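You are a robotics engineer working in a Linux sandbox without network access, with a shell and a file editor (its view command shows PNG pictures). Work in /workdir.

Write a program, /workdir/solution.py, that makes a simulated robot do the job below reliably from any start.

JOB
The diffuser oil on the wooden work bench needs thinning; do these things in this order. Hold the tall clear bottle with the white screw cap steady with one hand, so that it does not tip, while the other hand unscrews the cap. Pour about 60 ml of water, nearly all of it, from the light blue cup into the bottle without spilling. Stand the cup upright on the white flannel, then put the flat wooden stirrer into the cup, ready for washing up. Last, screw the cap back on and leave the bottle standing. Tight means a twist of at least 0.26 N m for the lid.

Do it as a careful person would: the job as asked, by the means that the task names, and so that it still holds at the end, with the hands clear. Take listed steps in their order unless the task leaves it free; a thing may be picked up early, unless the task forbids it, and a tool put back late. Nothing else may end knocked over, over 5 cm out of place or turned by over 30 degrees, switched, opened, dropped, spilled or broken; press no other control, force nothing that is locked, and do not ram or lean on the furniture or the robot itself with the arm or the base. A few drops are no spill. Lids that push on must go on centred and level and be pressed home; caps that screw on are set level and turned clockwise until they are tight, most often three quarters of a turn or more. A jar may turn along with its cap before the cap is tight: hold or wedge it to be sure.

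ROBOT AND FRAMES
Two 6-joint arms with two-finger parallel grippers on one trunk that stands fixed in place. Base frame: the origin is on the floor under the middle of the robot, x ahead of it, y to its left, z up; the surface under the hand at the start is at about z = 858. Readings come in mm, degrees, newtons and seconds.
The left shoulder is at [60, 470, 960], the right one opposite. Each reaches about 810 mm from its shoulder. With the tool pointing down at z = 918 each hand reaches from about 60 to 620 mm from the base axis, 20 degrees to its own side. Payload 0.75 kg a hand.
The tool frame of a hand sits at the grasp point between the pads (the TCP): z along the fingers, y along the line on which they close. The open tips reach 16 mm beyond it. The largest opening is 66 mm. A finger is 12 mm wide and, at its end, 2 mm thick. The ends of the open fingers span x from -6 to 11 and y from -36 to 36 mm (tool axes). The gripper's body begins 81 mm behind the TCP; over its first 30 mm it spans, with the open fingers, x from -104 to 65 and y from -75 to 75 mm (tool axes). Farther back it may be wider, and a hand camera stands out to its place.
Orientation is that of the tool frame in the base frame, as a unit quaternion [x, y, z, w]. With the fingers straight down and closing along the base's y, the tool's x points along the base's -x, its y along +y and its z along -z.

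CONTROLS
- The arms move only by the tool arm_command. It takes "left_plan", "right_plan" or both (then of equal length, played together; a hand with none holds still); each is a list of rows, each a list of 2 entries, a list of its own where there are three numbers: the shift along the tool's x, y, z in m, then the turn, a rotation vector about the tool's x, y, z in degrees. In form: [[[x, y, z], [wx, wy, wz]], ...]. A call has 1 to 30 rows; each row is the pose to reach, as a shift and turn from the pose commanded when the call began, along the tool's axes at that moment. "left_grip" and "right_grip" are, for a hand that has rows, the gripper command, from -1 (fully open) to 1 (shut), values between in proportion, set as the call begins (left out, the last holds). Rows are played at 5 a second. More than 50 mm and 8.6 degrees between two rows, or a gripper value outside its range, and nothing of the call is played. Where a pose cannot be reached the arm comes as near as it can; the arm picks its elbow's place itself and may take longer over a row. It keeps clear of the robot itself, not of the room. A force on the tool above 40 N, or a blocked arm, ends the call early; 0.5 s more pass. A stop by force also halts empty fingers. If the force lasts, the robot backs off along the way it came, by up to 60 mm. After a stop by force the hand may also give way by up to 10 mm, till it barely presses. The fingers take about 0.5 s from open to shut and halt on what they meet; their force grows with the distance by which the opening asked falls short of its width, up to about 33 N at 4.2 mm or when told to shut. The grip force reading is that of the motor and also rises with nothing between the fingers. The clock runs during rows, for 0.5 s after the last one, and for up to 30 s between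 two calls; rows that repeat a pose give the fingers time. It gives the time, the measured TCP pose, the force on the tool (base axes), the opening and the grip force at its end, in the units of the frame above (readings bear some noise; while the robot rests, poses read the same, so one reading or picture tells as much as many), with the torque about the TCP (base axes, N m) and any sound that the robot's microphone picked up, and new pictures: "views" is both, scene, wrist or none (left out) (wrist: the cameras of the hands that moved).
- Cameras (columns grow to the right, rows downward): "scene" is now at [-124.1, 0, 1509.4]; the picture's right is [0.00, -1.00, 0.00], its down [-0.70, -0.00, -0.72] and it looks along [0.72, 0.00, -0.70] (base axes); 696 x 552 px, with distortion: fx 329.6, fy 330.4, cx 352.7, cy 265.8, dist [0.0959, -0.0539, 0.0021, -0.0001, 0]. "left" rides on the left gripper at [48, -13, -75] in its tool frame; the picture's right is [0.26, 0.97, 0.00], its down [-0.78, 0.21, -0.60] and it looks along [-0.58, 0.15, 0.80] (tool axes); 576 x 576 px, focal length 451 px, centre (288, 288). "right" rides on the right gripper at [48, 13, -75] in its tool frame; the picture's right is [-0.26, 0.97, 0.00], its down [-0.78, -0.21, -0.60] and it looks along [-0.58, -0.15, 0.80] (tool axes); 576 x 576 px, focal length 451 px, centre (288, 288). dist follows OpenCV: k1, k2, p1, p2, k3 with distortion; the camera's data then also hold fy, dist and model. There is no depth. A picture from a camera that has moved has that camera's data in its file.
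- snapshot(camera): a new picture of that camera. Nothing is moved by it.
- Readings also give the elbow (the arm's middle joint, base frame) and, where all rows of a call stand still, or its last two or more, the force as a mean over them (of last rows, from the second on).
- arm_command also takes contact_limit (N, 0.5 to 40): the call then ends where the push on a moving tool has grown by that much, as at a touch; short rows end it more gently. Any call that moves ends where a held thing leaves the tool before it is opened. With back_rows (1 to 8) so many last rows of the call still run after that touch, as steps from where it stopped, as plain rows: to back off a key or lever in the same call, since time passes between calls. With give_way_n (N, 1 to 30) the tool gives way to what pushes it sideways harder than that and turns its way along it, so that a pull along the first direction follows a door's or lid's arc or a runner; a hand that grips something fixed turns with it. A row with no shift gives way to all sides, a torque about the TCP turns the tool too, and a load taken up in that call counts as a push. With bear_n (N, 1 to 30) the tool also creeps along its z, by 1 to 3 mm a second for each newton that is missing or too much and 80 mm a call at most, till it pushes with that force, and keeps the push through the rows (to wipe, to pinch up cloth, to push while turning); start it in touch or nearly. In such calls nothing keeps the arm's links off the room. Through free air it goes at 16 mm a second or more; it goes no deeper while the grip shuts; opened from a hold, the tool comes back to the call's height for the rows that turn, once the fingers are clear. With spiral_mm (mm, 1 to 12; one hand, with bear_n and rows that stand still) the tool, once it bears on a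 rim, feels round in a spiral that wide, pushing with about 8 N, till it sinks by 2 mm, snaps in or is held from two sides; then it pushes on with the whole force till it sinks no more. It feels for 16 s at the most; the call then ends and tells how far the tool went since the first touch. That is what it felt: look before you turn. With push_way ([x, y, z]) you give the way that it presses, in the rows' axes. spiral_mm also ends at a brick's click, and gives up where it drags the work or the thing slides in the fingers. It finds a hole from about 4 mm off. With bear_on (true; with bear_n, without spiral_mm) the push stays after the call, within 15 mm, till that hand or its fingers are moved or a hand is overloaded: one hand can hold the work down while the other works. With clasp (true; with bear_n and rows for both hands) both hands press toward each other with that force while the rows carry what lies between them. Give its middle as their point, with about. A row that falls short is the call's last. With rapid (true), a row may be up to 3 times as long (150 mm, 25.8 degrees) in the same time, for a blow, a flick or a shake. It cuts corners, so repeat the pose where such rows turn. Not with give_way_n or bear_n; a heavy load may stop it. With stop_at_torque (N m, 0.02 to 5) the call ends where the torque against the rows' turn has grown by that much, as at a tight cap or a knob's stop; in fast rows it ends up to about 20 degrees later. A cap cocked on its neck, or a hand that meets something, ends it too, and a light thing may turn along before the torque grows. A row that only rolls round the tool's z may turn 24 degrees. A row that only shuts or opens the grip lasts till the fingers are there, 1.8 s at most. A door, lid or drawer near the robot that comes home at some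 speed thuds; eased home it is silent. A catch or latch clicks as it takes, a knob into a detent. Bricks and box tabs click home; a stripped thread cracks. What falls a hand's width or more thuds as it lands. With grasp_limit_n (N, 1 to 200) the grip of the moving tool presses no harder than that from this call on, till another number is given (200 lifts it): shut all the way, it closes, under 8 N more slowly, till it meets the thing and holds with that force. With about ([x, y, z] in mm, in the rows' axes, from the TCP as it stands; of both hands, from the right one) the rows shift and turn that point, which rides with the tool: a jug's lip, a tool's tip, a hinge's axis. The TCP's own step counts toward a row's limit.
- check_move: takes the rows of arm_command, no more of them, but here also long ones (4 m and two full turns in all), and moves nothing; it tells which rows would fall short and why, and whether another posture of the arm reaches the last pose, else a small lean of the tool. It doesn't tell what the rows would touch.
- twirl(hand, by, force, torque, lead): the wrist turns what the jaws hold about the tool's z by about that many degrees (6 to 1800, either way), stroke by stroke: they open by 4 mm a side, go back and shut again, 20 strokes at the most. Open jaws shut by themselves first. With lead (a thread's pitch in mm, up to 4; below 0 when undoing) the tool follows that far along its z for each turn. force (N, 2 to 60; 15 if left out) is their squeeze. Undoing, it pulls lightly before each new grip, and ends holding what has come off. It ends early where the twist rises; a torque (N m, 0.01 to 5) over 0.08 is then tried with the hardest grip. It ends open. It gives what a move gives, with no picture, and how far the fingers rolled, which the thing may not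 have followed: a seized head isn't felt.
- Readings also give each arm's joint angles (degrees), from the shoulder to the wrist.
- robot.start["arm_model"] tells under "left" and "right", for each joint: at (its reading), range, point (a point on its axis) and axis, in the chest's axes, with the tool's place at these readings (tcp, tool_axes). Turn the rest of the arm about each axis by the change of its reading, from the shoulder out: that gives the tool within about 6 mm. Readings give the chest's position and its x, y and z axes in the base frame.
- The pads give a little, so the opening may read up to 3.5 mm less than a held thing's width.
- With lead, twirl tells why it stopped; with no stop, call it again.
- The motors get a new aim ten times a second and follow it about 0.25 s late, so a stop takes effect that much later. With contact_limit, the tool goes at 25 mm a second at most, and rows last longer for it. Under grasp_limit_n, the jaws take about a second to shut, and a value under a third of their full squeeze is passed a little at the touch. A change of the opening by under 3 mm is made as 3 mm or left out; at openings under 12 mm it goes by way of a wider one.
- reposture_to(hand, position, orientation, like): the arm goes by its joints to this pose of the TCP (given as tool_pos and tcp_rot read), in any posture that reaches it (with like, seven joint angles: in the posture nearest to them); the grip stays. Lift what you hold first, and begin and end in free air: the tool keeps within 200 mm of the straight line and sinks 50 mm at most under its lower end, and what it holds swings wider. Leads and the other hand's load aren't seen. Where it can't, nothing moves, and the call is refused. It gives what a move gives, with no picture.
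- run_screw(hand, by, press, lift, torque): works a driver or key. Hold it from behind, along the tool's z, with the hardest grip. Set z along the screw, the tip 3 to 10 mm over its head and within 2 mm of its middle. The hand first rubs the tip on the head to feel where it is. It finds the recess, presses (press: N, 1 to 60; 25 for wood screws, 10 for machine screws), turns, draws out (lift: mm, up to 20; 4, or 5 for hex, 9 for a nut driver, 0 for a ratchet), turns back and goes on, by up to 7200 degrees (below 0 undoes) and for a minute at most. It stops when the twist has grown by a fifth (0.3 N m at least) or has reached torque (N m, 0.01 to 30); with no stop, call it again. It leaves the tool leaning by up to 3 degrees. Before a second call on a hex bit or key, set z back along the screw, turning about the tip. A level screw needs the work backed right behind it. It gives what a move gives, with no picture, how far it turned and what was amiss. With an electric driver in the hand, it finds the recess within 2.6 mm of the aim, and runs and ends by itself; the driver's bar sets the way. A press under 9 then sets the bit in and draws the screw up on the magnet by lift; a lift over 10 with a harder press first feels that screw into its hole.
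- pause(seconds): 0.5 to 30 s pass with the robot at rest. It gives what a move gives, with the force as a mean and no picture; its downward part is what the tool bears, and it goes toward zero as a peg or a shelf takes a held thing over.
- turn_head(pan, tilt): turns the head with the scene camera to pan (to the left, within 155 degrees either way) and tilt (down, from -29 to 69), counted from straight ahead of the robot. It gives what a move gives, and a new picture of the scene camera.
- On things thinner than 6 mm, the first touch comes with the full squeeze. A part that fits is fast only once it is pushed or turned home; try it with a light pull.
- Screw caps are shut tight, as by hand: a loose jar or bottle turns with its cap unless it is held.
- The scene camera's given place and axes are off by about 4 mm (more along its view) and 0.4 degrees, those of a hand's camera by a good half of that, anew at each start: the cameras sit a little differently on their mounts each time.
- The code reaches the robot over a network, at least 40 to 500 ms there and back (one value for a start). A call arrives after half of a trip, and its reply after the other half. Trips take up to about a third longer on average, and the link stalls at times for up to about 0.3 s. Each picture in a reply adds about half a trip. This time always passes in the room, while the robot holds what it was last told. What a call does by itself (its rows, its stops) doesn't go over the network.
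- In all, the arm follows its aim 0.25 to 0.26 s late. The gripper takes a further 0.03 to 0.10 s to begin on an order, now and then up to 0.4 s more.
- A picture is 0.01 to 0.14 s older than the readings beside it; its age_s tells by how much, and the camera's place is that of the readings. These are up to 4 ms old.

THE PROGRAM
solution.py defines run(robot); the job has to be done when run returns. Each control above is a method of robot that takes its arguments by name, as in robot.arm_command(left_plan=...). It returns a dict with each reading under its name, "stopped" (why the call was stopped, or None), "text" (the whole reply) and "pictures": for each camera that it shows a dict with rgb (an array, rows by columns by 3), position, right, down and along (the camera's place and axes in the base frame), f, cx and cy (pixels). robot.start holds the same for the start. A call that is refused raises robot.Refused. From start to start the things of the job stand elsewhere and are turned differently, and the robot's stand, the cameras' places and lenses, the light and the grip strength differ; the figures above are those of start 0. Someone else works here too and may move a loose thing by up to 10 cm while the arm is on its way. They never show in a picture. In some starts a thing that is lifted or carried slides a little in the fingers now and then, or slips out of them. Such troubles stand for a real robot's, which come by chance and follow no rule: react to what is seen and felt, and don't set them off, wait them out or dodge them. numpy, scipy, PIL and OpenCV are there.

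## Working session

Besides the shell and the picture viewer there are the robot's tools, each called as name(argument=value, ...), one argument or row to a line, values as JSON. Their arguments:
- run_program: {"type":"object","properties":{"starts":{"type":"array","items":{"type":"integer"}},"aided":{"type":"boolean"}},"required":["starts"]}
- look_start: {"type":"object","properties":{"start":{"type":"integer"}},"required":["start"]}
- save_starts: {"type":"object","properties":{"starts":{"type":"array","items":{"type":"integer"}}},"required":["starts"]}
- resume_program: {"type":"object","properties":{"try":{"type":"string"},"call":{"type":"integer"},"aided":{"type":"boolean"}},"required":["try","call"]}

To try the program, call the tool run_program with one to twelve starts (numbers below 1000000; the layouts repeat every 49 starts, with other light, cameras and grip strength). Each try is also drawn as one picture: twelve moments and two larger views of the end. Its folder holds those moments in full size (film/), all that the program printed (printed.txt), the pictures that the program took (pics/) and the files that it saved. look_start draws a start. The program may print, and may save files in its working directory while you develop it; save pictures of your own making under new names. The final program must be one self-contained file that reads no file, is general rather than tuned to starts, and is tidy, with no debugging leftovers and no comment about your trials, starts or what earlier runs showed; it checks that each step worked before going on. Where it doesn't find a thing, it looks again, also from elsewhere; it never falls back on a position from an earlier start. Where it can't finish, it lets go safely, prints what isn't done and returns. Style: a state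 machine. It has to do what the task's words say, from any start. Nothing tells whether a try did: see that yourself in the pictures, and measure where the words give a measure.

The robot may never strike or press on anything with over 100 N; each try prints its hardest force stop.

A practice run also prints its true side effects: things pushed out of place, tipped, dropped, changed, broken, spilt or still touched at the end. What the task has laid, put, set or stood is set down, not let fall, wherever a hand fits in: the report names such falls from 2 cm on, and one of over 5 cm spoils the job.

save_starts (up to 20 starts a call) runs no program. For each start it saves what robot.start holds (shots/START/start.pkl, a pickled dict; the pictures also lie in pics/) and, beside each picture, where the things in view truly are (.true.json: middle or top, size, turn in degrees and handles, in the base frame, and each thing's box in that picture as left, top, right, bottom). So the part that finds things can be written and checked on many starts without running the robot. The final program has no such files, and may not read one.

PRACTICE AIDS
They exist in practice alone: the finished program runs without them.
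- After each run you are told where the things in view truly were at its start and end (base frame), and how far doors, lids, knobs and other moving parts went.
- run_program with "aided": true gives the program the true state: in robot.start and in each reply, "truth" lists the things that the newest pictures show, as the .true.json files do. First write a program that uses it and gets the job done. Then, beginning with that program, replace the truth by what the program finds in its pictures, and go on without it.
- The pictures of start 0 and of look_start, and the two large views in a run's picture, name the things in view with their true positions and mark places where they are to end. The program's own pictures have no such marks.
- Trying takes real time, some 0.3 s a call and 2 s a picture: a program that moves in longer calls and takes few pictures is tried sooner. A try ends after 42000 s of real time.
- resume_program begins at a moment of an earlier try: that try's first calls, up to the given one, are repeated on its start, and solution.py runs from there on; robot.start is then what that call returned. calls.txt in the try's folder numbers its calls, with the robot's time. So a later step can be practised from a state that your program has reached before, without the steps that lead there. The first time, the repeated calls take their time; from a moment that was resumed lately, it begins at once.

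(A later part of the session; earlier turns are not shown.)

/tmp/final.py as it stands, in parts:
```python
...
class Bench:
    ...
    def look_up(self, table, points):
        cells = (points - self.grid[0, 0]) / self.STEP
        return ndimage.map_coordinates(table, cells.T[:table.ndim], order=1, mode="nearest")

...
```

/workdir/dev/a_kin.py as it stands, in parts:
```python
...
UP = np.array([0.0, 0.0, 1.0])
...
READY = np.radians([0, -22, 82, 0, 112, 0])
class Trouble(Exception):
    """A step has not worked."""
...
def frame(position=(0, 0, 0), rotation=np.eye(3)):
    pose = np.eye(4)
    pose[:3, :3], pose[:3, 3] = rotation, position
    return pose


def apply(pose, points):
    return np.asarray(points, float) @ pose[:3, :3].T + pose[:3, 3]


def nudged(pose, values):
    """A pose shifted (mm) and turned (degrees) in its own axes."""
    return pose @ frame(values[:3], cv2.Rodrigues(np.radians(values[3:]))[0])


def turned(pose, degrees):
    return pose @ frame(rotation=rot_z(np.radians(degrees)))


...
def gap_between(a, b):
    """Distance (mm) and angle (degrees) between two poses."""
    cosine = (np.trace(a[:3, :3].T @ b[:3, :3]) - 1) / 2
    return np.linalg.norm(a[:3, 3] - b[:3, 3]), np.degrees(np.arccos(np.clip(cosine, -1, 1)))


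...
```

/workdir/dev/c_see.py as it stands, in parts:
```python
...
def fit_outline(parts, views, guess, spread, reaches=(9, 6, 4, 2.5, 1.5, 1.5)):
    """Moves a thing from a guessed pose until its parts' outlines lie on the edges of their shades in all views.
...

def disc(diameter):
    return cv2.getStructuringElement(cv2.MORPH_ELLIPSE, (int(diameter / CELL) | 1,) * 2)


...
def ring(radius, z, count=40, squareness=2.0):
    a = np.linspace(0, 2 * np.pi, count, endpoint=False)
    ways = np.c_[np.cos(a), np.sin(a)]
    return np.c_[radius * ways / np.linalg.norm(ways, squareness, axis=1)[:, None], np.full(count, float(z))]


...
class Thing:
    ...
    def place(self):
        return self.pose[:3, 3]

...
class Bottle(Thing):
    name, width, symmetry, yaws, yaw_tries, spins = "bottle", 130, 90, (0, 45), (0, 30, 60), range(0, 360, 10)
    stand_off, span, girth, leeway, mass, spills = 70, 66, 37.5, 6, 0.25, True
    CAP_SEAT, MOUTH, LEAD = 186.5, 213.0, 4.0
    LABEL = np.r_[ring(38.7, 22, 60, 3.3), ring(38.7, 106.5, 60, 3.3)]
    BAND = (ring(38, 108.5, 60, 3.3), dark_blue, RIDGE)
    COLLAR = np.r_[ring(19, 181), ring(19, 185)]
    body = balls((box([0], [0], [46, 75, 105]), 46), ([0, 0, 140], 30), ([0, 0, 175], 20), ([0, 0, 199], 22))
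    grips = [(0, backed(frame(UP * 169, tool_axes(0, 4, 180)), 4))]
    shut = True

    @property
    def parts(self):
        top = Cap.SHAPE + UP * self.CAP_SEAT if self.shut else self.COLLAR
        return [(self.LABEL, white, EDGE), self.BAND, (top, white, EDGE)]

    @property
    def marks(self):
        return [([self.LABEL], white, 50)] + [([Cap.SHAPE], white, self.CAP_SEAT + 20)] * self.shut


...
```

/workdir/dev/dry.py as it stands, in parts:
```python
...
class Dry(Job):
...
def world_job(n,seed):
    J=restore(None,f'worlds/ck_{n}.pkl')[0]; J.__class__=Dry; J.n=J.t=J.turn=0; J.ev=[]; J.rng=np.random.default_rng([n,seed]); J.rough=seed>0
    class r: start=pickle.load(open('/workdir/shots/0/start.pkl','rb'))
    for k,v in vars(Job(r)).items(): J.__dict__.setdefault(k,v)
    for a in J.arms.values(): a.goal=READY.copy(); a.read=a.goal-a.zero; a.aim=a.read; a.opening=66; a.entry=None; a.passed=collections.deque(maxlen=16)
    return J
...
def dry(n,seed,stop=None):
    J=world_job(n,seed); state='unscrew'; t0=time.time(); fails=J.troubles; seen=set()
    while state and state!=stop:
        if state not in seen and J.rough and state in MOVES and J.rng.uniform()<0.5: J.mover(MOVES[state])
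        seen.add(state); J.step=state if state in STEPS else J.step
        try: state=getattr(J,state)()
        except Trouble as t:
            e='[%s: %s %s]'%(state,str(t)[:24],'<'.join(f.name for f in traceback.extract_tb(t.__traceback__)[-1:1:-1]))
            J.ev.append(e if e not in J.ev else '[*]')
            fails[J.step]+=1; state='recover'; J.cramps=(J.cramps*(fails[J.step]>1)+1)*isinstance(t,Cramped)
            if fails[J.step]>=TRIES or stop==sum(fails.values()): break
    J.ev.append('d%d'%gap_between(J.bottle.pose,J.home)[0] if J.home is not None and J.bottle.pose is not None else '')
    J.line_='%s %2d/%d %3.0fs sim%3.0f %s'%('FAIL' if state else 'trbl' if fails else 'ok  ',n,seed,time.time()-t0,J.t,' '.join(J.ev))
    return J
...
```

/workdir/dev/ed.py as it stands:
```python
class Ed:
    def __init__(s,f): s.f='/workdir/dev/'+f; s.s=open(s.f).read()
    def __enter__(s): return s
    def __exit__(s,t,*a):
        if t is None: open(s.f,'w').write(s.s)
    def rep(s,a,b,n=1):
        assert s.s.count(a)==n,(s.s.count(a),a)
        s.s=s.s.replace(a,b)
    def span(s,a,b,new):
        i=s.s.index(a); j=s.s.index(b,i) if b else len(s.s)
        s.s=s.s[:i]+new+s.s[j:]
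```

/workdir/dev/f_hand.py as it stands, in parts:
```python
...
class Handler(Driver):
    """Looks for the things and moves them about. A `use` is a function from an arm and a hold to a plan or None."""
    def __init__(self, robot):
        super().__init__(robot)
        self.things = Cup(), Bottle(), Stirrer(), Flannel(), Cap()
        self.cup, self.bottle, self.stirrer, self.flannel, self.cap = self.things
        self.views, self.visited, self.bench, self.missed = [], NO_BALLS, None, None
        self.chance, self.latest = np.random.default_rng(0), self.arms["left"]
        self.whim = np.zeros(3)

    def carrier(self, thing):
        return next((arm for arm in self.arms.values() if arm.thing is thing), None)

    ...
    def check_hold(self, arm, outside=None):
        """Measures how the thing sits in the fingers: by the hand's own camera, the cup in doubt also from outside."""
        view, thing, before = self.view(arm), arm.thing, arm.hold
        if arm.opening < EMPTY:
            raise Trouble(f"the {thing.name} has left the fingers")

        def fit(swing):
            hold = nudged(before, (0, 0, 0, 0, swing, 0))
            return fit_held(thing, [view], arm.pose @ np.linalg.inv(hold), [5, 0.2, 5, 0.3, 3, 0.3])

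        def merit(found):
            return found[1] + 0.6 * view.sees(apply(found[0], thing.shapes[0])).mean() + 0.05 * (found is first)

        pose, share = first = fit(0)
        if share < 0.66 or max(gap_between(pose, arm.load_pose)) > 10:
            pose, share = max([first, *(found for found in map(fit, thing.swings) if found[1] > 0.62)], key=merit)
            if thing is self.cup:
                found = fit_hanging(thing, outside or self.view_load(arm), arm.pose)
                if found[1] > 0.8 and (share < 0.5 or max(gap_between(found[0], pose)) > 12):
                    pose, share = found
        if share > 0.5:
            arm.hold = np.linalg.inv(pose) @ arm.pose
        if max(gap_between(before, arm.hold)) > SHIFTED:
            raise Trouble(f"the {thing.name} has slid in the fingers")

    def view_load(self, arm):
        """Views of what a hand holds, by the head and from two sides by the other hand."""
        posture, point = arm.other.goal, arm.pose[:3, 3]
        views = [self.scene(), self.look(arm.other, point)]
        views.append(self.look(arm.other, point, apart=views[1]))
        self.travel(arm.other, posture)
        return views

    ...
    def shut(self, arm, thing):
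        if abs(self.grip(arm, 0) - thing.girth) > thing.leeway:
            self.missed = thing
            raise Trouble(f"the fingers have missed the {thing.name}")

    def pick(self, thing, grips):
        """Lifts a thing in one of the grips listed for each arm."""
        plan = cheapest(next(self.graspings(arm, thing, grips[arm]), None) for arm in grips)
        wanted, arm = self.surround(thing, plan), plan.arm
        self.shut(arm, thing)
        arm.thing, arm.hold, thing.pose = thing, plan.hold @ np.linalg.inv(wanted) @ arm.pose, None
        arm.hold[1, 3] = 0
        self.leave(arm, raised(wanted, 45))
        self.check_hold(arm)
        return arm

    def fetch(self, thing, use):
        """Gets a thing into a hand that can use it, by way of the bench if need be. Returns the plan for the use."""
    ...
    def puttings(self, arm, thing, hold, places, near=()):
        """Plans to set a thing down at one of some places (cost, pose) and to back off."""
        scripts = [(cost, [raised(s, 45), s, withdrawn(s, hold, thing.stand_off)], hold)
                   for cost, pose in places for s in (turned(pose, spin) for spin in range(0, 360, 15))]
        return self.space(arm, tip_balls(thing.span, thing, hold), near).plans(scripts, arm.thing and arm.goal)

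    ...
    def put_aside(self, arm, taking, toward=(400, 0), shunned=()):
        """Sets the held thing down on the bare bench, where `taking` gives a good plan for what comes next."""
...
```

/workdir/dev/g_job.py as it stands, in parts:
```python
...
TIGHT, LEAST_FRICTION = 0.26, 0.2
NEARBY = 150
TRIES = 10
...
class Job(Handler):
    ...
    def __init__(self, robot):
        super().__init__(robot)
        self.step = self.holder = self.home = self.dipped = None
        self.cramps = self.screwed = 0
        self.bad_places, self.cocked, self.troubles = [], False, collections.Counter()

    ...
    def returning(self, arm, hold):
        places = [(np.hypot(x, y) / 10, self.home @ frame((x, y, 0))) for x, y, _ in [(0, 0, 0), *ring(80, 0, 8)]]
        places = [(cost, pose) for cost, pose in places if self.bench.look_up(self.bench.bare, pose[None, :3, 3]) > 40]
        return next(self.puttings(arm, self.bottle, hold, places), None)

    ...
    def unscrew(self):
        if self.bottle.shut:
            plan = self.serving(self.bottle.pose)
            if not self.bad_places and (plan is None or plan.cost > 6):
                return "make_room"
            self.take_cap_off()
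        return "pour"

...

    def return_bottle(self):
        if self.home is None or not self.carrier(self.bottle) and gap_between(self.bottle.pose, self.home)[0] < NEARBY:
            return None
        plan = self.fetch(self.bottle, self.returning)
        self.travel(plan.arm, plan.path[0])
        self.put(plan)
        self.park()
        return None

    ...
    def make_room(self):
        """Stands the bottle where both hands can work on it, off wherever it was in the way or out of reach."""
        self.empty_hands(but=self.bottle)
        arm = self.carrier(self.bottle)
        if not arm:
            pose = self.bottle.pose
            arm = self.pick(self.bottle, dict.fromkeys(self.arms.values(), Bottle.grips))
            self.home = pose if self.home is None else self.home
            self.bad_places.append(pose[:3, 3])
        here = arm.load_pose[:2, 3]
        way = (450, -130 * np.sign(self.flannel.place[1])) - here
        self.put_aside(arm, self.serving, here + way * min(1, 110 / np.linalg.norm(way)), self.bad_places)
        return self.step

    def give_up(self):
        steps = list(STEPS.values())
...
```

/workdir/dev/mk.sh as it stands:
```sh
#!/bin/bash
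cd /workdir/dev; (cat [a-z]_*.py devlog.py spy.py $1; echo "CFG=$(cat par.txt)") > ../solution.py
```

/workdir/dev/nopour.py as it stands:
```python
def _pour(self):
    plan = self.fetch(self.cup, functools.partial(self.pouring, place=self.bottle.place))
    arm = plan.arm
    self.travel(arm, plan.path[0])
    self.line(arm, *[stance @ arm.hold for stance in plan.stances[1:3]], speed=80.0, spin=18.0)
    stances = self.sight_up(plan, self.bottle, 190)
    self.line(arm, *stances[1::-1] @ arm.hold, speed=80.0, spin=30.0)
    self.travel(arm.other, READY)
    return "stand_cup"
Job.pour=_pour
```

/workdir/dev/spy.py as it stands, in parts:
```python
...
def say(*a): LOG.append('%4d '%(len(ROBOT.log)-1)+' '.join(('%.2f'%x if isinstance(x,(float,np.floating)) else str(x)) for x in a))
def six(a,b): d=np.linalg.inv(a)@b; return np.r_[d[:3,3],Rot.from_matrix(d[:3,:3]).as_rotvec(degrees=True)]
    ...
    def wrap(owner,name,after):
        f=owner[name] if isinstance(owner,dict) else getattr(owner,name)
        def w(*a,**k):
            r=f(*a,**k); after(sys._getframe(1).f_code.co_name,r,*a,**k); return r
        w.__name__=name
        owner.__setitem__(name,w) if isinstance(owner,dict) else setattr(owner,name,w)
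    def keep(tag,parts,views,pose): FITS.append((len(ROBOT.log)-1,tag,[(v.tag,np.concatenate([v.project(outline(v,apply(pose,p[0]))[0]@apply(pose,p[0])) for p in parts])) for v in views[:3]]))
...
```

```bash
cd /workdir/dev; cat a_kin.py; cat devlog.py
```

```text
"""Thins the diffuser oil: cap off, water in, cup onto the flannel, stirrer into the cup, cap on tight.

The arms are first calibrated from their own pictures. Things are then found by colour and outline, and measured again
before each grip and once they are held. `Job` is the state machine; a step that has not worked raises `Trouble`.
Lengths are in mm, and poses are 4 x 4 matrices in the base frame.
"""

import collections
import contextlib
import functools
import heapq
import itertools

import cv2
import numpy as np
from scipy import ndimage
from scipy.sparse.csgraph import dijkstra
from scipy.spatial.distance import cdist
from scipy.spatial.transform import Rotation as Rot

# ---------------------------------------------------------------- kinematics

HANDS = ("left", "right")
UP = np.array([0.0, 0.0, 1.0])
UPPER_ARM, FOREARM, HAND_LENGTH = 305.9, 300.0, 199.7
ELBOW_SET = np.radians(11.25)
JOINT_LOW = np.radians([-120, -98, 39, -170, 6, -172])
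JOINT_HIGH = np.radians([120, 68, 160, 170, 124, 172])
READY = np.radians([0, -22, 82, 0, 112, 0])


class Trouble(Exception):
    """A step has not worked."""


class Cramped(Trouble):
    """There is no room for a step with the things standing as they do."""


class Stuck(Trouble):
    """A thing does not yield, so that trying again is of little use."""


def unit(v):
    return v / np.linalg.norm(v, axis=-1, keepdims=True)


def ramp(x, low, high):
    return np.clip((x - low) / (high - low), 0, 1)


def rot_y(a):
    c, s = np.cos(a), np.sin(a)
    return np.array([[c, 0, s], [0, 1, 0], [-s, 0, c]])


def rot_z(a):
    c, s = np.cos(a), np.sin(a)
    return np.array([[c, -s, 0], [s, c, 0], [0, 0, 1]])


def righting(axis):
    """The least rotation that makes an axis point up."""
    return rot_z(np.pi) @ cv2.Rodrigues(np.pi * unit(axis + UP))[0]


def frame(position=(0, 0, 0), rotation=np.eye(3)):
    pose = np.eye(4)
    pose[:3, :3], pose[:3, 3] = rotation, position
    return pose


def apply(pose, points):
    return np.asarray(points, float) @ pose[:3, :3].T + pose[:3, 3]


def nudged(pose, values):
    """A pose shifted (mm) and turned (degrees) in its own axes."""
    return pose @ frame(values[:3], cv2.Rodrigues(np.radians(values[3:]))[0])


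def turned(pose, degrees):
    return pose @ frame(rotation=rot_z(np.radians(degrees)))


def raised(pose, height):
    return frame(UP * height) @ pose


def backed(pose, distance):
    return pose @ frame((0, 0, -distance))


def tool_axes(heading, pitch, roll=0.0):
    """Fingers along a heading, pitched below the level and rolled (all in degrees)."""
    return rot_z(np.radians(heading)) @ rot_y(np.radians(90 + pitch)) @ rot_z(np.radians(roll))


def gap_between(a, b):
    """Distance (mm) and angle (degrees) between two poses."""
    cosine = (np.trace(a[:3, :3].T @ b[:3, :3]) - 1) / 2
    return np.linalg.norm(a[:3, 3] - b[:3, 3]), np.degrees(np.arccos(np.clip(cosine, -1, 1)))


class Arm:
    """One arm. `error` holds its joint zeros, its base shift and its camera's shift and turn.

    `thing` is what it carries, and `hold` the tool's pose in that thing's frame.
    While it works on something, `entry` is the pose in free air from which it came in.
    `passed` holds the corners of its last routes, by which it can always go back.
    """

    ERROR_SPREAD = np.r_[[1.2] * 3, [4.0] * 3, [8.0] * 3, [2.0] * 3, [0.25] * 3]

    def __init__(self, name, start):
        self.name = name
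        self.side = 1.0 if name == "left" else -1.0
        self.shoulder = np.add(start["chest position"], start["arm_model"][name]["point"][1])
        self.error = np.zeros(15)
        self.note(start)
        self.aim = self.read.copy()
        self.goal = self.read.copy()
        self.way = np.zeros(6)
        self.trim = np.zeros(6)
        self.thing = self.hold = self.entry = self.other = None
        self.passed = collections.deque(maxlen=16)
        self.mount = np.linalg.inv(self.chain(self.read)[0]) @ camera_pose(start["pictures"][name])

    def note(self, reply):
        """Takes the readings. The joint angles are rounded, so the finer tool position refines them."""
        q = np.radians(np.delete(reply[self.name + "_joint angles"], 2))
        pose, axes, points = self.chain(q)
        levers = np.cross(axes, pose[:3, 3] - points)
        self.read = q + levers @ np.linalg.solve(levers.T @ levers + 1e4 * np.eye(3),
                                                 reply[self.name + "_tool_pos"] - pose[:3, 3])
        self.opening = reply[self.name + "_grip_width"]

    @property
    def zero(self):
        return np.radians(self.error[:6])

    @property
    def joints(self):
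        return self.read + self.zero

    @property
    def pose(self):
        return self.forward(self.joints)

    @property
    def load_pose(self):
        return self.pose @ np.linalg.inv(self.hold)

    def chain(self, q):
        """Tool pose, joint axes and points on these axes, for the nominal arm."""
        turn = -self.side
        waist = rot_z(turn * q[0])
        elbow = self.shoulder + (waist @ rot_y(q[1] + ELBOW_SET))[:, 2] * UPPER_ARM
        forearm = waist @ rot_y(q[1] + q[2]) @ rot_z(turn * q[3])
        wrist = elbow + forearm[:, 2] * FOREARM
        tool = forearm @ rot_y(q[4]) @ rot_z(turn * q[5])
        axes = [turn * UP, waist[:, 1], waist[:, 1], turn * forearm[:, 2], forearm[:, 1], turn * tool[:, 2]]
        points = [self.shoulder, self.shoulder, elbow, wrist, wrist, wrist]
        return frame(wrist + tool[:, 2] * HAND_LENGTH, tool), np.array(axes), np.array(points)

    def forward(self, q):
        return frame(self.error[6:9]) @ self.chain(q)[0]

    def eye(self):
        """The camera's pose in the tool frame."""
        turn = Rot.from_rotvec(self.error[12:], degrees=True).as_matrix()
        return frame(self.mount[:3, 3] + self.error[9:12], turn @ self.mount[:3, :3])

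    def posture(self, pose):
        """The joint angles that reach a pose, or None."""
        turn = -self.side
        wrist = pose[:3, 3] - pose[:3, 2] * HAND_LENGTH - self.shoulder - self.error[6:9]
        cosine = (wrist @ wrist - UPPER_ARM ** 2 - FOREARM ** 2) / (2 * UPPER_ARM * FOREARM)
        if abs(cosine) >= 1:
            return None
        bend = np.arccos(cosine)
        heading = np.arctan2(wrist[1], wrist[0])
        lean = (np.arctan2(np.hypot(wrist[0], wrist[1]), wrist[2])
                - np.arctan2(FOREARM * np.sin(bend), UPPER_ARM + FOREARM * cosine))
        m = (rot_z(heading) @ rot_y(lean + bend)).T @ pose[:3, :3]
        q = np.array([turn * heading, lean - ELBOW_SET, bend + ELBOW_SET, turn * np.arctan2(m[1, 2], m[0, 2]),
                      np.arctan2(np.hypot(m[0, 2], m[1, 2]), m[2, 2]), turn * np.arctan2(m[2, 1], -m[2, 0])])
        return q if (q > JOINT_LOW).all() and (q < JOINT_HIGH).all() else None

    def follow(self, poses, q):
        """The joint path from q through the poses along straight lines, or None."""
        path, here = [q], self.forward(q)
        for pose in poses:
            distance, angle = gap_between(here, pose)
            steps = int(max(distance / 15, angle / 6)) + 1
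            spin = cv2.Rodrigues(here[:3, :3].T @ pose[:3, :3])[0]
            for u in np.arange(1, steps + 1) / steps:
                q = self.posture(frame(here[:3, 3] * (1 - u) + pose[:3, 3] * u,
                                       here[:3, :3] @ cv2.Rodrigues(spin * u)[0]))
                if q is None or np.abs(q - path[-1]).max() > 0.6:
                    return None
                path.append(q)
            here = pose
        return path

    def trail(self, q, way):
        """How far weight and friction keep the joints off their command, after moving in the given ways."""
        pose, axes, points = self.chain(q)
        masses = np.array([0.8, 0.7, 0.9, self.thing.mass if self.thing else 0.0])
        places = np.array([(points[1] + points[2]) / 2, (points[2] + points[3]) / 2,
                           apply(pose, (-10, 0, -120)), pose[:3, 3]])
        levers = places[None] - points[:, None]
        borne = np.arange(6)[:, None] <= np.array([1, 2, 5, 5])
        torque = (borne * (levers[..., 0] * axes[:, 1:2] - levers[..., 1] * axes[:, :1])) @ masses * 9.81e-3
        sag = np.array([0, 0.2, 0, 0, 0, 0]) + np.array([0, 0.18, 0.12, 0.5, 0.2, 0]) * torque
        friction = np.array([0.19, 0.42, 0.19, 0.21, 0.27, 0.23]) + np.array([0, 0.11, 0.07, 0, 0, 0]) * np.abs(torque)
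        return np.radians(sag - friction * way)


import pickle, time
class Logged:
    def __init__(self, robot):
        self._r=robot; self.start=robot.start; self.Refused=robot.Refused; self.log=[]; self._f=open('log.seq','wb'); self._add('start',{},robot.start)
    def _add(self,name,kw,r):
        pickle.dump((name,kw,r),self._f); self._f.flush(); self.log.append((name,None,{**r,'pictures':{}}))
    def __getattr__(self,name):
        def f(**kw):
            r=getattr(self._r,name)(**kw); self._add(name,kw,r); return r
        return f
    def save(self): self._f.close()
np.set_printoptions(suppress=True,linewidth=200,precision=1)
def truth(r,name):
    for t in r.get('truth',[]):
        if name in t['name']: return t
class _P(pickle.Pickler):
    def persistent_id(self,o):
        if isinstance(o,Logged): return 'ROBOT'
        n=getattr(o,'__name__',None) if callable(o) else None
        if n and globals().get(n) is o and o.__module__==Logged.__module__: return n
class _U(pickle.Unpickler):
    def persistent_load(self,n): return self.robot if n=='ROBOT' else globals()[n]
def checkpoint(robot,obj,name):
    with open(f'ck_{name}.pkl','wb') as f: _P(f).dump(obj)
def restore(robot,path):
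    u=_U(open('/workdir/runs/'+path,'rb')); u.robot=robot
    return u.load()
def after_survey(robot,run):
    log=pickle.load(open(f'/workdir/runs/{run}/log.pkl','rb')); st=robot.start; robot.start=log[0][2]
    d=Driver(robot); robot.start=st
    for c,e in zip([*d.arms.values(),d.head],pickle.load(open(f'/workdir/runs/{run}/cal.pkl','rb'))[0]): c.error=e
    for a in d.arms.values(): a.note(st); d.rejoin(a); d.anchor(a)
    return d
def brief(r):
    return ' | '.join(l for l in r['text'].split('\n') if not any(k in l for k in ('tool_pos','tcp_rot','joint angles','elbow','chest','head pan','allow a turn')))
def tr(d,*names):
    return '; '.join('%s %s y%s t%s'%(n,t['centre'],t.get('yaw'),t.get('tilt')) for n in names for t in [truth(d.reply,n)] if t)
```

```bash
cd /workdir/dev; cat > t45.py <<'EOF'
from dry import *
class Stop(Exception): pass
def probe(n,name):
    got={}
    def pa(s,arm,taking,*a):
        if arm.thing.name==name: got.update(J=s,arm=arm,taking=taking); raise Stop
        return Handler.put_aside(s,arm,taking,*a)
    Dry.put_aside=pa
    try: dry(n,0)
    except Stop: pass
    J,arm,taking=got['J'],got['arm'],got['taking']; thing=arm.thing
    print(n,arm.name,{t.name:t.place.round() for t in J.things if t.pose is not None},J.ev); print(arm.hold.round(2))
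    others=np.concatenate([t.spheres for t in J.things if t.pose is not None])
    ys=np.arange(-210,211,30)
    print('    ',' '.join('%4d'%y for y in ys))
    for x in range(260,600,30):
        row=[]
        for y in ys:
            sp=np.array([[x,y,J.bench.z]]); gap=(cdist(sp[:,:2],others[:,:2])-others[:,3]).min(); bare=J.bench.look_up(J.bench.bare,sp)[0]
            plans=list(J.puttings(arm,thing,arm.hold,[(0,frame(sp[0]))])) if gap>10 and bare>10 else []
            pl=[p for p in plans if J.bench.look_up(J.bench.bare,apply(p.stances[1],thing.body[:,:3])).min()>8]
            ok=[taking(p.stances[1]) for p in pl[:99 if thing.flat else 1]]
            tk=any(ok) or (not thing.flat and taking(frame(sp[0])))
            row.append('%s%s%s%s'%('g' if gap>45 else '.','b' if bare>50 else '.','p' if pl else '.','T' if tk else '.'))
        print(x,' '.join(row))
probe(int(sys.argv[1]),sys.argv[2])
EOF
(timeout 500 python t45.py 18 stirrer > /tmp/a.txt 2>&1 &) ; timeout 500 python t45.py 45 cup; sleep 20; cat /tmp/a.txt; nproc; free -g
```

```text
45 left {'bottle': array([456.,  45., 868.]), 'stirrer': array([400., 256., 867.]), 'flannel': array([ 528., -145.,  872.]), 'cap': array([500., 420., 868.])} ['r:bot', 'l:cup']
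[[-0.5 -0.   0.8 -8.1]
 [-0.   1.  -0.   0. ]
 [-0.8 -0.  -0.5 38. ]
 [ 0.   0.   0.   1. ]]
     -210 -180 -150 -120  -90  -60  -30    0   30   60   90  120  150  180  210
260 g..T g..T g..T g..T g..T g..T g..T g..T g..T g..T g..T g..T g..T g..T g..T
290 g..T g..T g..T g..T g..T g..T g..T g..T g..T g..T g..T g..T g..T g..T g..T
320 g..T g..T g..T g..T g..T g..T g..T g..T g..T g..T g..T g..T g..T g..T g..T
350 g..T g..T g..T g..T g..T g..T g..T g..T g..T g..T g..T g..T g..T g..T g..T
380 g..T g..T g..T g..T g..T g..T g..T ...T ...T ...T ...T g..T g..T ...T ...T
410 ...T ...T ...T ...T ...T ..pT ..pT ...T .... .... .... ..p. ...T .b.. .b..
440 .b.T .b.T .b.T .b.T .b.T .b.T .b.T .b.. .b.. .b.. .b.. .b.. .b.. .b.. .b..
470 .b.T .b.T .b.T .b.T .b.T .b.T .b.T .b.. .b.. .b.. .b.. .b.. .bp. .b.. .bp.
500 .b.T .b.T .b.T .b.T .b.T .b.T .b.T .b.. .b.. .b.. .b.. .bp. gbp. gbp. gbp.
530 .b.T .b.T .b.T .b.T .b.T .b.T .b.T .b.T .b.. .b.. .bp. gbp. gbp. gbp. gbp.
560 .b.T .b.T .b.T .b.T .b.T .b.T .b.T gb.T gb.. gb.. gbp. gbp. gbp. gbp. gbp.
590 .b.T .b.T .b.T .b.T .b.T .b.T .b.T gb.T gbp. gbp. gbp. gbp. gbp. gbp. gbp.
18 left {'cup': array([ 536., -158.,  881.]), 'bottle': array([461.,  27., 873.]), 'flannel': array([ 537., -154.,  877.]), 'cap': array([560., 180., 873.])} ['r:bot', 'l:cup', 'r:cup', 'l:sti']
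[[ -0.8   0.    0.6 -48. ]
 [  0.    1.    0.    0. ]
 [ -0.6   0.   -0.8  19.5]
 [  0.    0.    0.    1. ]]
     -210 -180 -150 -120  -90  -60  -30    0   30   60   90  120  150  180  210
260 g... g... g... g... g... g... g... g... g... g... g... g... g... g... g...
290 g... g... g... g... g... g... g... g... g... g... g... g... g... g... g...
320 g... g... g... g... g... g... g... g... g... g... g... g... g... g... g...
350 g... g... g... g... g... g... g... g... g... g... g... g... g... g... g...
380 g... g... g... g... g... g... g... .... .... .... g... g.p. g.p. g.p. g.p.
410 g... g... .... .... .... g... .... .... .... .... ..p. gbp. gbp. gbp. gbp.
440 .... .... .b.. .b.. .b.. .b.. .b.. .b.. .b.. .b.. .b.. gbp. gbp. gbp. gbp.
470 .b.. .b.. .b.. .b.. .b.. .b.. .b.. .b.. .b.. .b.. .bp. gbp. gbp. gbp. gbp.
500 .b.. .b.. .b.. .b.. .b.. .b.. .b.. .b.. .b.. .b.. .bp. gbp. gbp. .bp. gbp.
530 .b.. .b.. .b.. .b.. .b.. .b.. .b.. .b.. .bp. .bp. gbp. gbp. .bp. .b.. .bp.
560 .b.. .b.. .b.. .b.. .b.. .b.. .b.. gb.. gbp. gbp. gbp. .bp. .b.. .b.. .bp.
590 .b.. .b.. .b.. .b.. .b.. .b.. .b.. gb.. gb.. gbp. gb.. gb.. .b.. .b.. .bp.
2
               total        used        free      shared  buff/cache   available
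Mem:               3           0           3           0           0           3
Swap:              0           0           0
```

```bash
cd /workdir; ls runs/046_start1047 runs/046_start1047/film; cat runs/046_start1047/printed.txt; cat dev/spy.py; cat dev/S; cat dev/seq.py; df -h /workdir | tail -1; du -sh runs
```

```text
runs/046_start1047:
calls.txt
film
film.png
pics
printed.txt
solution.py

runs/046_start1047/film:
00_0s.png
01_43s.png
02_113s.png
03_182s.png
04_269s.png
05_370s.png
06_447s.png
07_517s.png
08_597s.png
09_657s.png
10_704s.png
11_784s.png
Trouble in putting the stirrer into the cup: there is no place to put the stirrer down
Trouble in putting the stirrer into the cup: the left arm was stopped: stopped in row 11 (left hand): the held thing left the tool; the commanded pose is now the measured one
Trouble in putting the stirrer into the cup: there is no place to put the stirrer down
Trouble in putting the stirrer into the cup: there is no place to put the stirrer down
Trouble in putting the stirrer into the cup: the left hand does not get down to the bench
Trouble in putting the stirrer into the cup: the left hand does not get down to the bench
Trouble in putting the stirrer into the cup: the left hand does not get down to the bench
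Trouble in putting the stirrer into the cup: the left hand does not get down to the bench
Trouble in putting the stirrer into the cup: the left hand does not get down to the bench
Trouble in putting the stirrer into the cup: the left hand does not get down to the bench
Not done: putting the stirrer into the cup, setting the cap on the bottle, screwing the cap tight, standing the bottle where it was
import traceback, os
LOG=[]
def say(*a): LOG.append('%4d '%(len(ROBOT.log)-1)+' '.join(('%.2f'%x if isinstance(x,(float,np.floating)) else str(x)) for x in a))
def six(a,b): d=np.linalg.inv(a)@b; return np.r_[d[:3,3],Rot.from_matrix(d[:3,:3]).as_rotvec(degrees=True)]
FITS=[]
def spy():
    import sys
    g=globals()
    def wrap(owner,name,after):
        f=owner[name] if isinstance(owner,dict) else getattr(owner,name)
        def w(*a,**k):
            r=f(*a,**k); after(sys._getframe(1).f_code.co_name,r,*a,**k); return r
        w.__name__=name
        owner.__setitem__(name,w) if isinstance(owner,dict) else setattr(owner,name,w)
    def keep(tag,parts,views,pose): FITS.append((len(ROBOT.log)-1,tag,[(v.tag,np.concatenate([v.project(outline(v,apply(pose,p[0]))[0]@apply(pose,p[0])) for p in parts])) for v in views[:3]]))
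    def vi(c,r,v,pic,car): v.tag=(len(ROBOT.log)-1,getattr(car,'name','scene'))
    wrap(View,'__init__',vi)
    def fo(c,r,parts,views,guess,*a):
        if c not in('locate','fit_held'):
            x=''
            if c=='bottle_twist': x='Mz %.2f %.2f '%(JOB.reply['left_moment'][2],JOB.reply['right_moment'][2])+trr(ROBOT.log[-1][2],'lid','oil bottle')
            say(c,'fit',six(guess,r[0]),r[1],x); keep(c,parts,views,r[0])
    wrap(g,'fit_outline',fo)
    def fh(c,r,t,views,guess,*a): c=='<genexpr>' and len(views)>1 or say(c,'held',t.name,six(guess,r[0]),r[1]); keep(c,t.parts,views,r[0])
    wrap(g,'fit_held',fh)
    def lo(c,r,t,views,*a): say('locate',t.name,r[0][:3,3],r[1],'' if t.pose is None else r[0][:3,3]-t.place); keep('loc',t.parts,views,r[0])
    wrap(g,'locate',lo)
    wrap(Handler,'shut',lambda c,r,d,a,t: say('shut',a.name,t.name,a.opening,six(a.forward(a.goal),a.pose)))
    wrap(Driver,'touch_down',lambda c,r,d,a,p: say('touch',a.pose[:3,3]-p[:3,3],*['%.1f:%d'%(ROBOT.log[i][2][a.name+'_tool_pos'][2]-d.reply[a.name+'_tool_pos'][2],ROBOT.log[i][2][a.name+'_force'][2]) for i in(-4,-3,-2,-1) if 'left_force' in ROBOT.log[i][2]]))
    def ch(c,r,d,a,*x):
        n={'cap':'lid','bottle':'oil bottle'}.get(a.thing.name,a.thing.name); p=a.load_pose; h=a.hold
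        k=next((i for i in range(-1,-40,-1) if truth(ROBOT.log[i][2],n)),None); t=k and truth(ROBOT.log[k][2],n)
        mid={'cup':42.5,'cap':15,'stirrer':3}.get(a.thing.name,0)
        say('HOLD',c,a.thing.name,'xz',h[[0,2],3],'pitch %.0f'%np.degrees(np.arctan2(-h[2,2],h[0,2])),'open',a.opening,*(('err',apply(p,(0,0,mid))-t['centre'],'tilt %.0f'%np.degrees(np.arccos(min(1,p[2,2]))),t.get('tilt')) if t and 'centre' in t else ()))
    wrap(Handler,'check_hold',ch)
    wrap(g,'fit_hanging',lambda c,r,t,v,tool: say('hanging',six(JOB.carrier(t).load_pose,r[0]),r[1]))
    wrap(Handler,'let_go',lambda c,r,d,a,s: say('let_go',a.name,s[:3,3]))
    wrap(Driver,'call',lambda c,r,d,*a,**k: r.get('stopped') and say('STOP',r['stopped'][:200]))
    wrap(Job,'stride',lambda c,r,d,a,*x: say('stride',r,d.reply[a.other.name+'_moment'][2],trr(d.reply,'lid','oil bottle')))
    wrap(Job,'hook_cap',lambda c,r,d,a,s: say('hook',r,*[trr(ROBOT.log[i][2],'lid','oil bottle') for i in((-2,-1) if r else (-3,-2))]))
    wrap(Job,'inspect_cup',lambda c,r,d: say('inspect',r))
    wrap(Job,'shift_cap',lambda c,r,d,a,h: say('shift_cap',h,r,a.pose[:3,3]-a.forward(a.goal)[:3,3]))
def trr(r,*names): return '; '.join('%s y%s t%s'%(t['centre'],t.get('yaw'),t.get('tilt')) for n in names for t in [truth(r,n)] if t)
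#!/bin/bash
echo "-- $1"; awk -v a=$2 -v b=$3 '$1>=a && $1<=b' /workdir/runs/$1/say.txt | cut -c1-125 | sed 's/  */ /g'
import glob,pickle,os
for f in glob.glob('/workdir/runs/*/log.seq'):
    L=[]
    with open(f,'rb') as h:
        try:
            while 1: L.append(pickle.load(h))
        except Exception: pass
    pickle.dump(L,open(f[:-3]+'pkl','wb')); os.remove(f)
/dev/vda        252G   29G   53G  36% /
28G	runs
```

```bash
cd /workdir/dev; PYTHONPATH=. python - <<'EOF'
from ed import Ed
with Ed('c_see.py') as e:
    e.rep('''def disc(diameter):
''','''def fit_dangling(bottle, views, guess):
    """Fits the bottle, which may have slid down or swung in the fingers. The guess's turn about its axis is kept."""
    pinch = np.array([0, 0, bottle.NECK])
    starts = [turned(nudged(guess @ frame(pinch), (0, 0, -slide, 0, swing, 0)) @ frame(-pinch), yaw)
              for slide, swing, yaw in itertools.product((0, 20, 40), (0, 12, -12), bottle.yaw_tries)]
    pose, share = max((fit_outline(bottle.parts, views, start, [8, 8, 8, 3, 3, 10], (14, 9, 6, 4, 2.5, 1.5, 1.5))
                       for start in starts), key=lambda fit: fit[1])
    ahead = pose[:3, :3].T @ guess[:3, 0]
    return turned(pose, np.degrees(np.arctan2(ahead[1], ahead[0]))), share


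def disc(diameter):
''')
    e.rep('CAP_SEAT, MOUTH, LEAD = 186.5, 213.0, 4.0','NECK, CAP_SEAT, MOUTH, LEAD = 169.0, 186.5, 213.0, 4.0')
    e.rep('frame(UP * 169, tool_axes','frame(UP * NECK, tool_axes')
with Ed('f_hand.py') as e:
    e.rep('''        self.whim = np.zeros(3)
''','''        self.whim, self.taken_from = np.zeros(3), {thing: [] for thing in self.things}
''')
    e.rep('''            raise Trouble(f"the {thing.name} has left the fingers")

        def fit(swing):''','''            raise Trouble(f"the {thing.name} has left the fingers")
        if thing is self.bottle:
            pose, share = fit_dangling(thing, self.view_load(arm), arm.load_pose)
            arm.hold = np.linalg.inv(pose) @ arm.pose if share > 0.4 else before
            return

        def fit(swing):''')
    e.rep('''        """Measures how the thing sits in the fingers: by the hand's own camera, the cup in doubt also from outside."""
''','''        """Measures how the thing sits in the fingers.

        The hand's own camera shows too little of the bottle, and in doubt of the cup: these are viewed from outside.
        """
''')
    e.rep('posture, point = arm.other.goal, arm.pose[:3, 3]','posture, point = arm.other.goal, apply(arm.load_pose, arm.thing.body[:, :3].mean(0))')
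    e.rep('''        self.shut(arm, thing)
        arm.thing, arm.hold, thing.pose''','''        self.shut(arm, thing)
        self.taken_from[thing].append(thing.place)
        arm.thing, arm.hold, thing.pose''')
with Ed('g_job.py') as e:
    e.rep('NEARBY = 150','NEARBY = 130')
    e.rep('self.step = self.holder = self.home = self.dipped = None','self.step = self.holder = self.dipped = None')
    e.rep('self.bad_places, self.cocked, self.troubles = [], False, collections.Counter()',
          'self.old_places, self.cocked, self.troubles = self.taken_from[self.bottle], False, collections.Counter()')
    e.span('        places = [(np.hypot(x, y) / 10, self.home','        places = [(cost, pose) for',
      '        places = [(np.linalg.norm(way) / 10, frame(self.old_places[0] + way)) for way in [0 * UP, *ring(80, 0, 8)]]\n')
    e.rep('if not self.bad_places and','if not self.old_places and')
    e.span('    def return_bottle(self):','        plan = self.fetch(self.bottle','''    def return_bottle(self):
        if not self.carrier(self.bottle) and all(np.linalg.norm(self.bottle.place - first) < NEARBY
                                                 for first in self.old_places[:1]):
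            return None
''')
    e.span('        arm = self.carrier(self.bottle)\n        if not arm:','        return self.step\n\n    def give_up','''        arm = self.carrier(self.bottle) or self.pick(self.bottle, dict.fromkeys(self.arms.values(), Bottle.grips))
        here = self.old_places[-1][:2]
        way = (450, -130 * np.sign(self.flannel.place[1])) - here
        self.put_aside(arm, self.serving, here + way * min(1, 110 / np.linalg.norm(way)), self.old_places)
''')
with Ed('dry.py') as e:
    e.rep("J.ev.append('d%d'%gap_between(J.bottle.pose,J.home)[0] if J.home is not None and","J.ev.append('d%d'%np.linalg.norm(J.bottle.place-J.old_places[0]) if J.old_places and")
    e.rep("    for a in J.arms.values(): a.goal=READY","    J.taken_from={t:[] for t in J.things}; J.old_places=J.taken_from[J.bottle]\n    for a in J.arms.values(): a.goal=READY")
with Ed('spy.py') as e:
    e.rep("if c not in('locate','fit_held'):","if c not in('locate','fit_held','<genexpr>'):")
    e.rep("    wrap(Handler,'let_go'","    wrap(g,'fit_dangling',lambda c,r,t,v,guess: (say('dangling',six(guess,r[0]),r[1]),keep('dang',t.parts,v,r[0])))\n    wrap(Handler,'let_go'")
EOF
(timeout 560 python dry.py "[0]" "[0,16,18,19,25]" > /tmp/a.txt 2>&1 &) ; timeout 560 python dry.py "[0]" "[32,33,37,38,45]"; sleep 10; cat /tmp/a.txt
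```

```text
ok   32/0  15s sim358 l:bot r:bot l:cup l:sti l:cap r:bot l:bot d0
ok   33/0  12s sim397 l:bot r:bot l:cup r:cup l:sti l:cap r:bot l:bot d0
ok   37/0  19s sim401 l:bot l:bot r:cup r:sti r:cap l:bot l:bot d0
ok   38/0  18s sim425 l:bot l:bot l:cup r:cup l:sti r:sti r:cap l:bot l:bot d0
trbl 45/0  15s sim431 r:bot l:cup [stand_cup: there is no place to put put_aside<fetch] [*] l:bot l:cup r:cup l:sti l:cap r:bot d111
ok    0/0  14s sim331 l:bot r:bot l:cup l:sti l:cap r:bot d125
ok   16/0  11s sim399 l:bot r:bot l:cup r:cup l:sti l:cap r:bot l:bot d0
trbl 18/0  18s sim423 r:bot l:cup r:cup l:sti [dip_stirrer: there is no place to put put_aside<fetch] [*] l:bot l:sti l:cap r:bot d106
ok   19/0  16s sim427 r:bot l:bot l:cup r:cup l:sti r:sti r:cap l:bot r:bot d0
ok   25/0  18s sim423 r:bot l:bot l:cup r:cup l:sti r:sti r:cap l:bot l:bot d0
```

```bash
cd /workdir/dev; sed -i 's/^NEARBY = 130/NEARBY = 140/' g_job.py; echo "{'fix':'nopour.py','cap':3000}" > par.txt; ./mk.sh main.py
```

```text
(no output)
```

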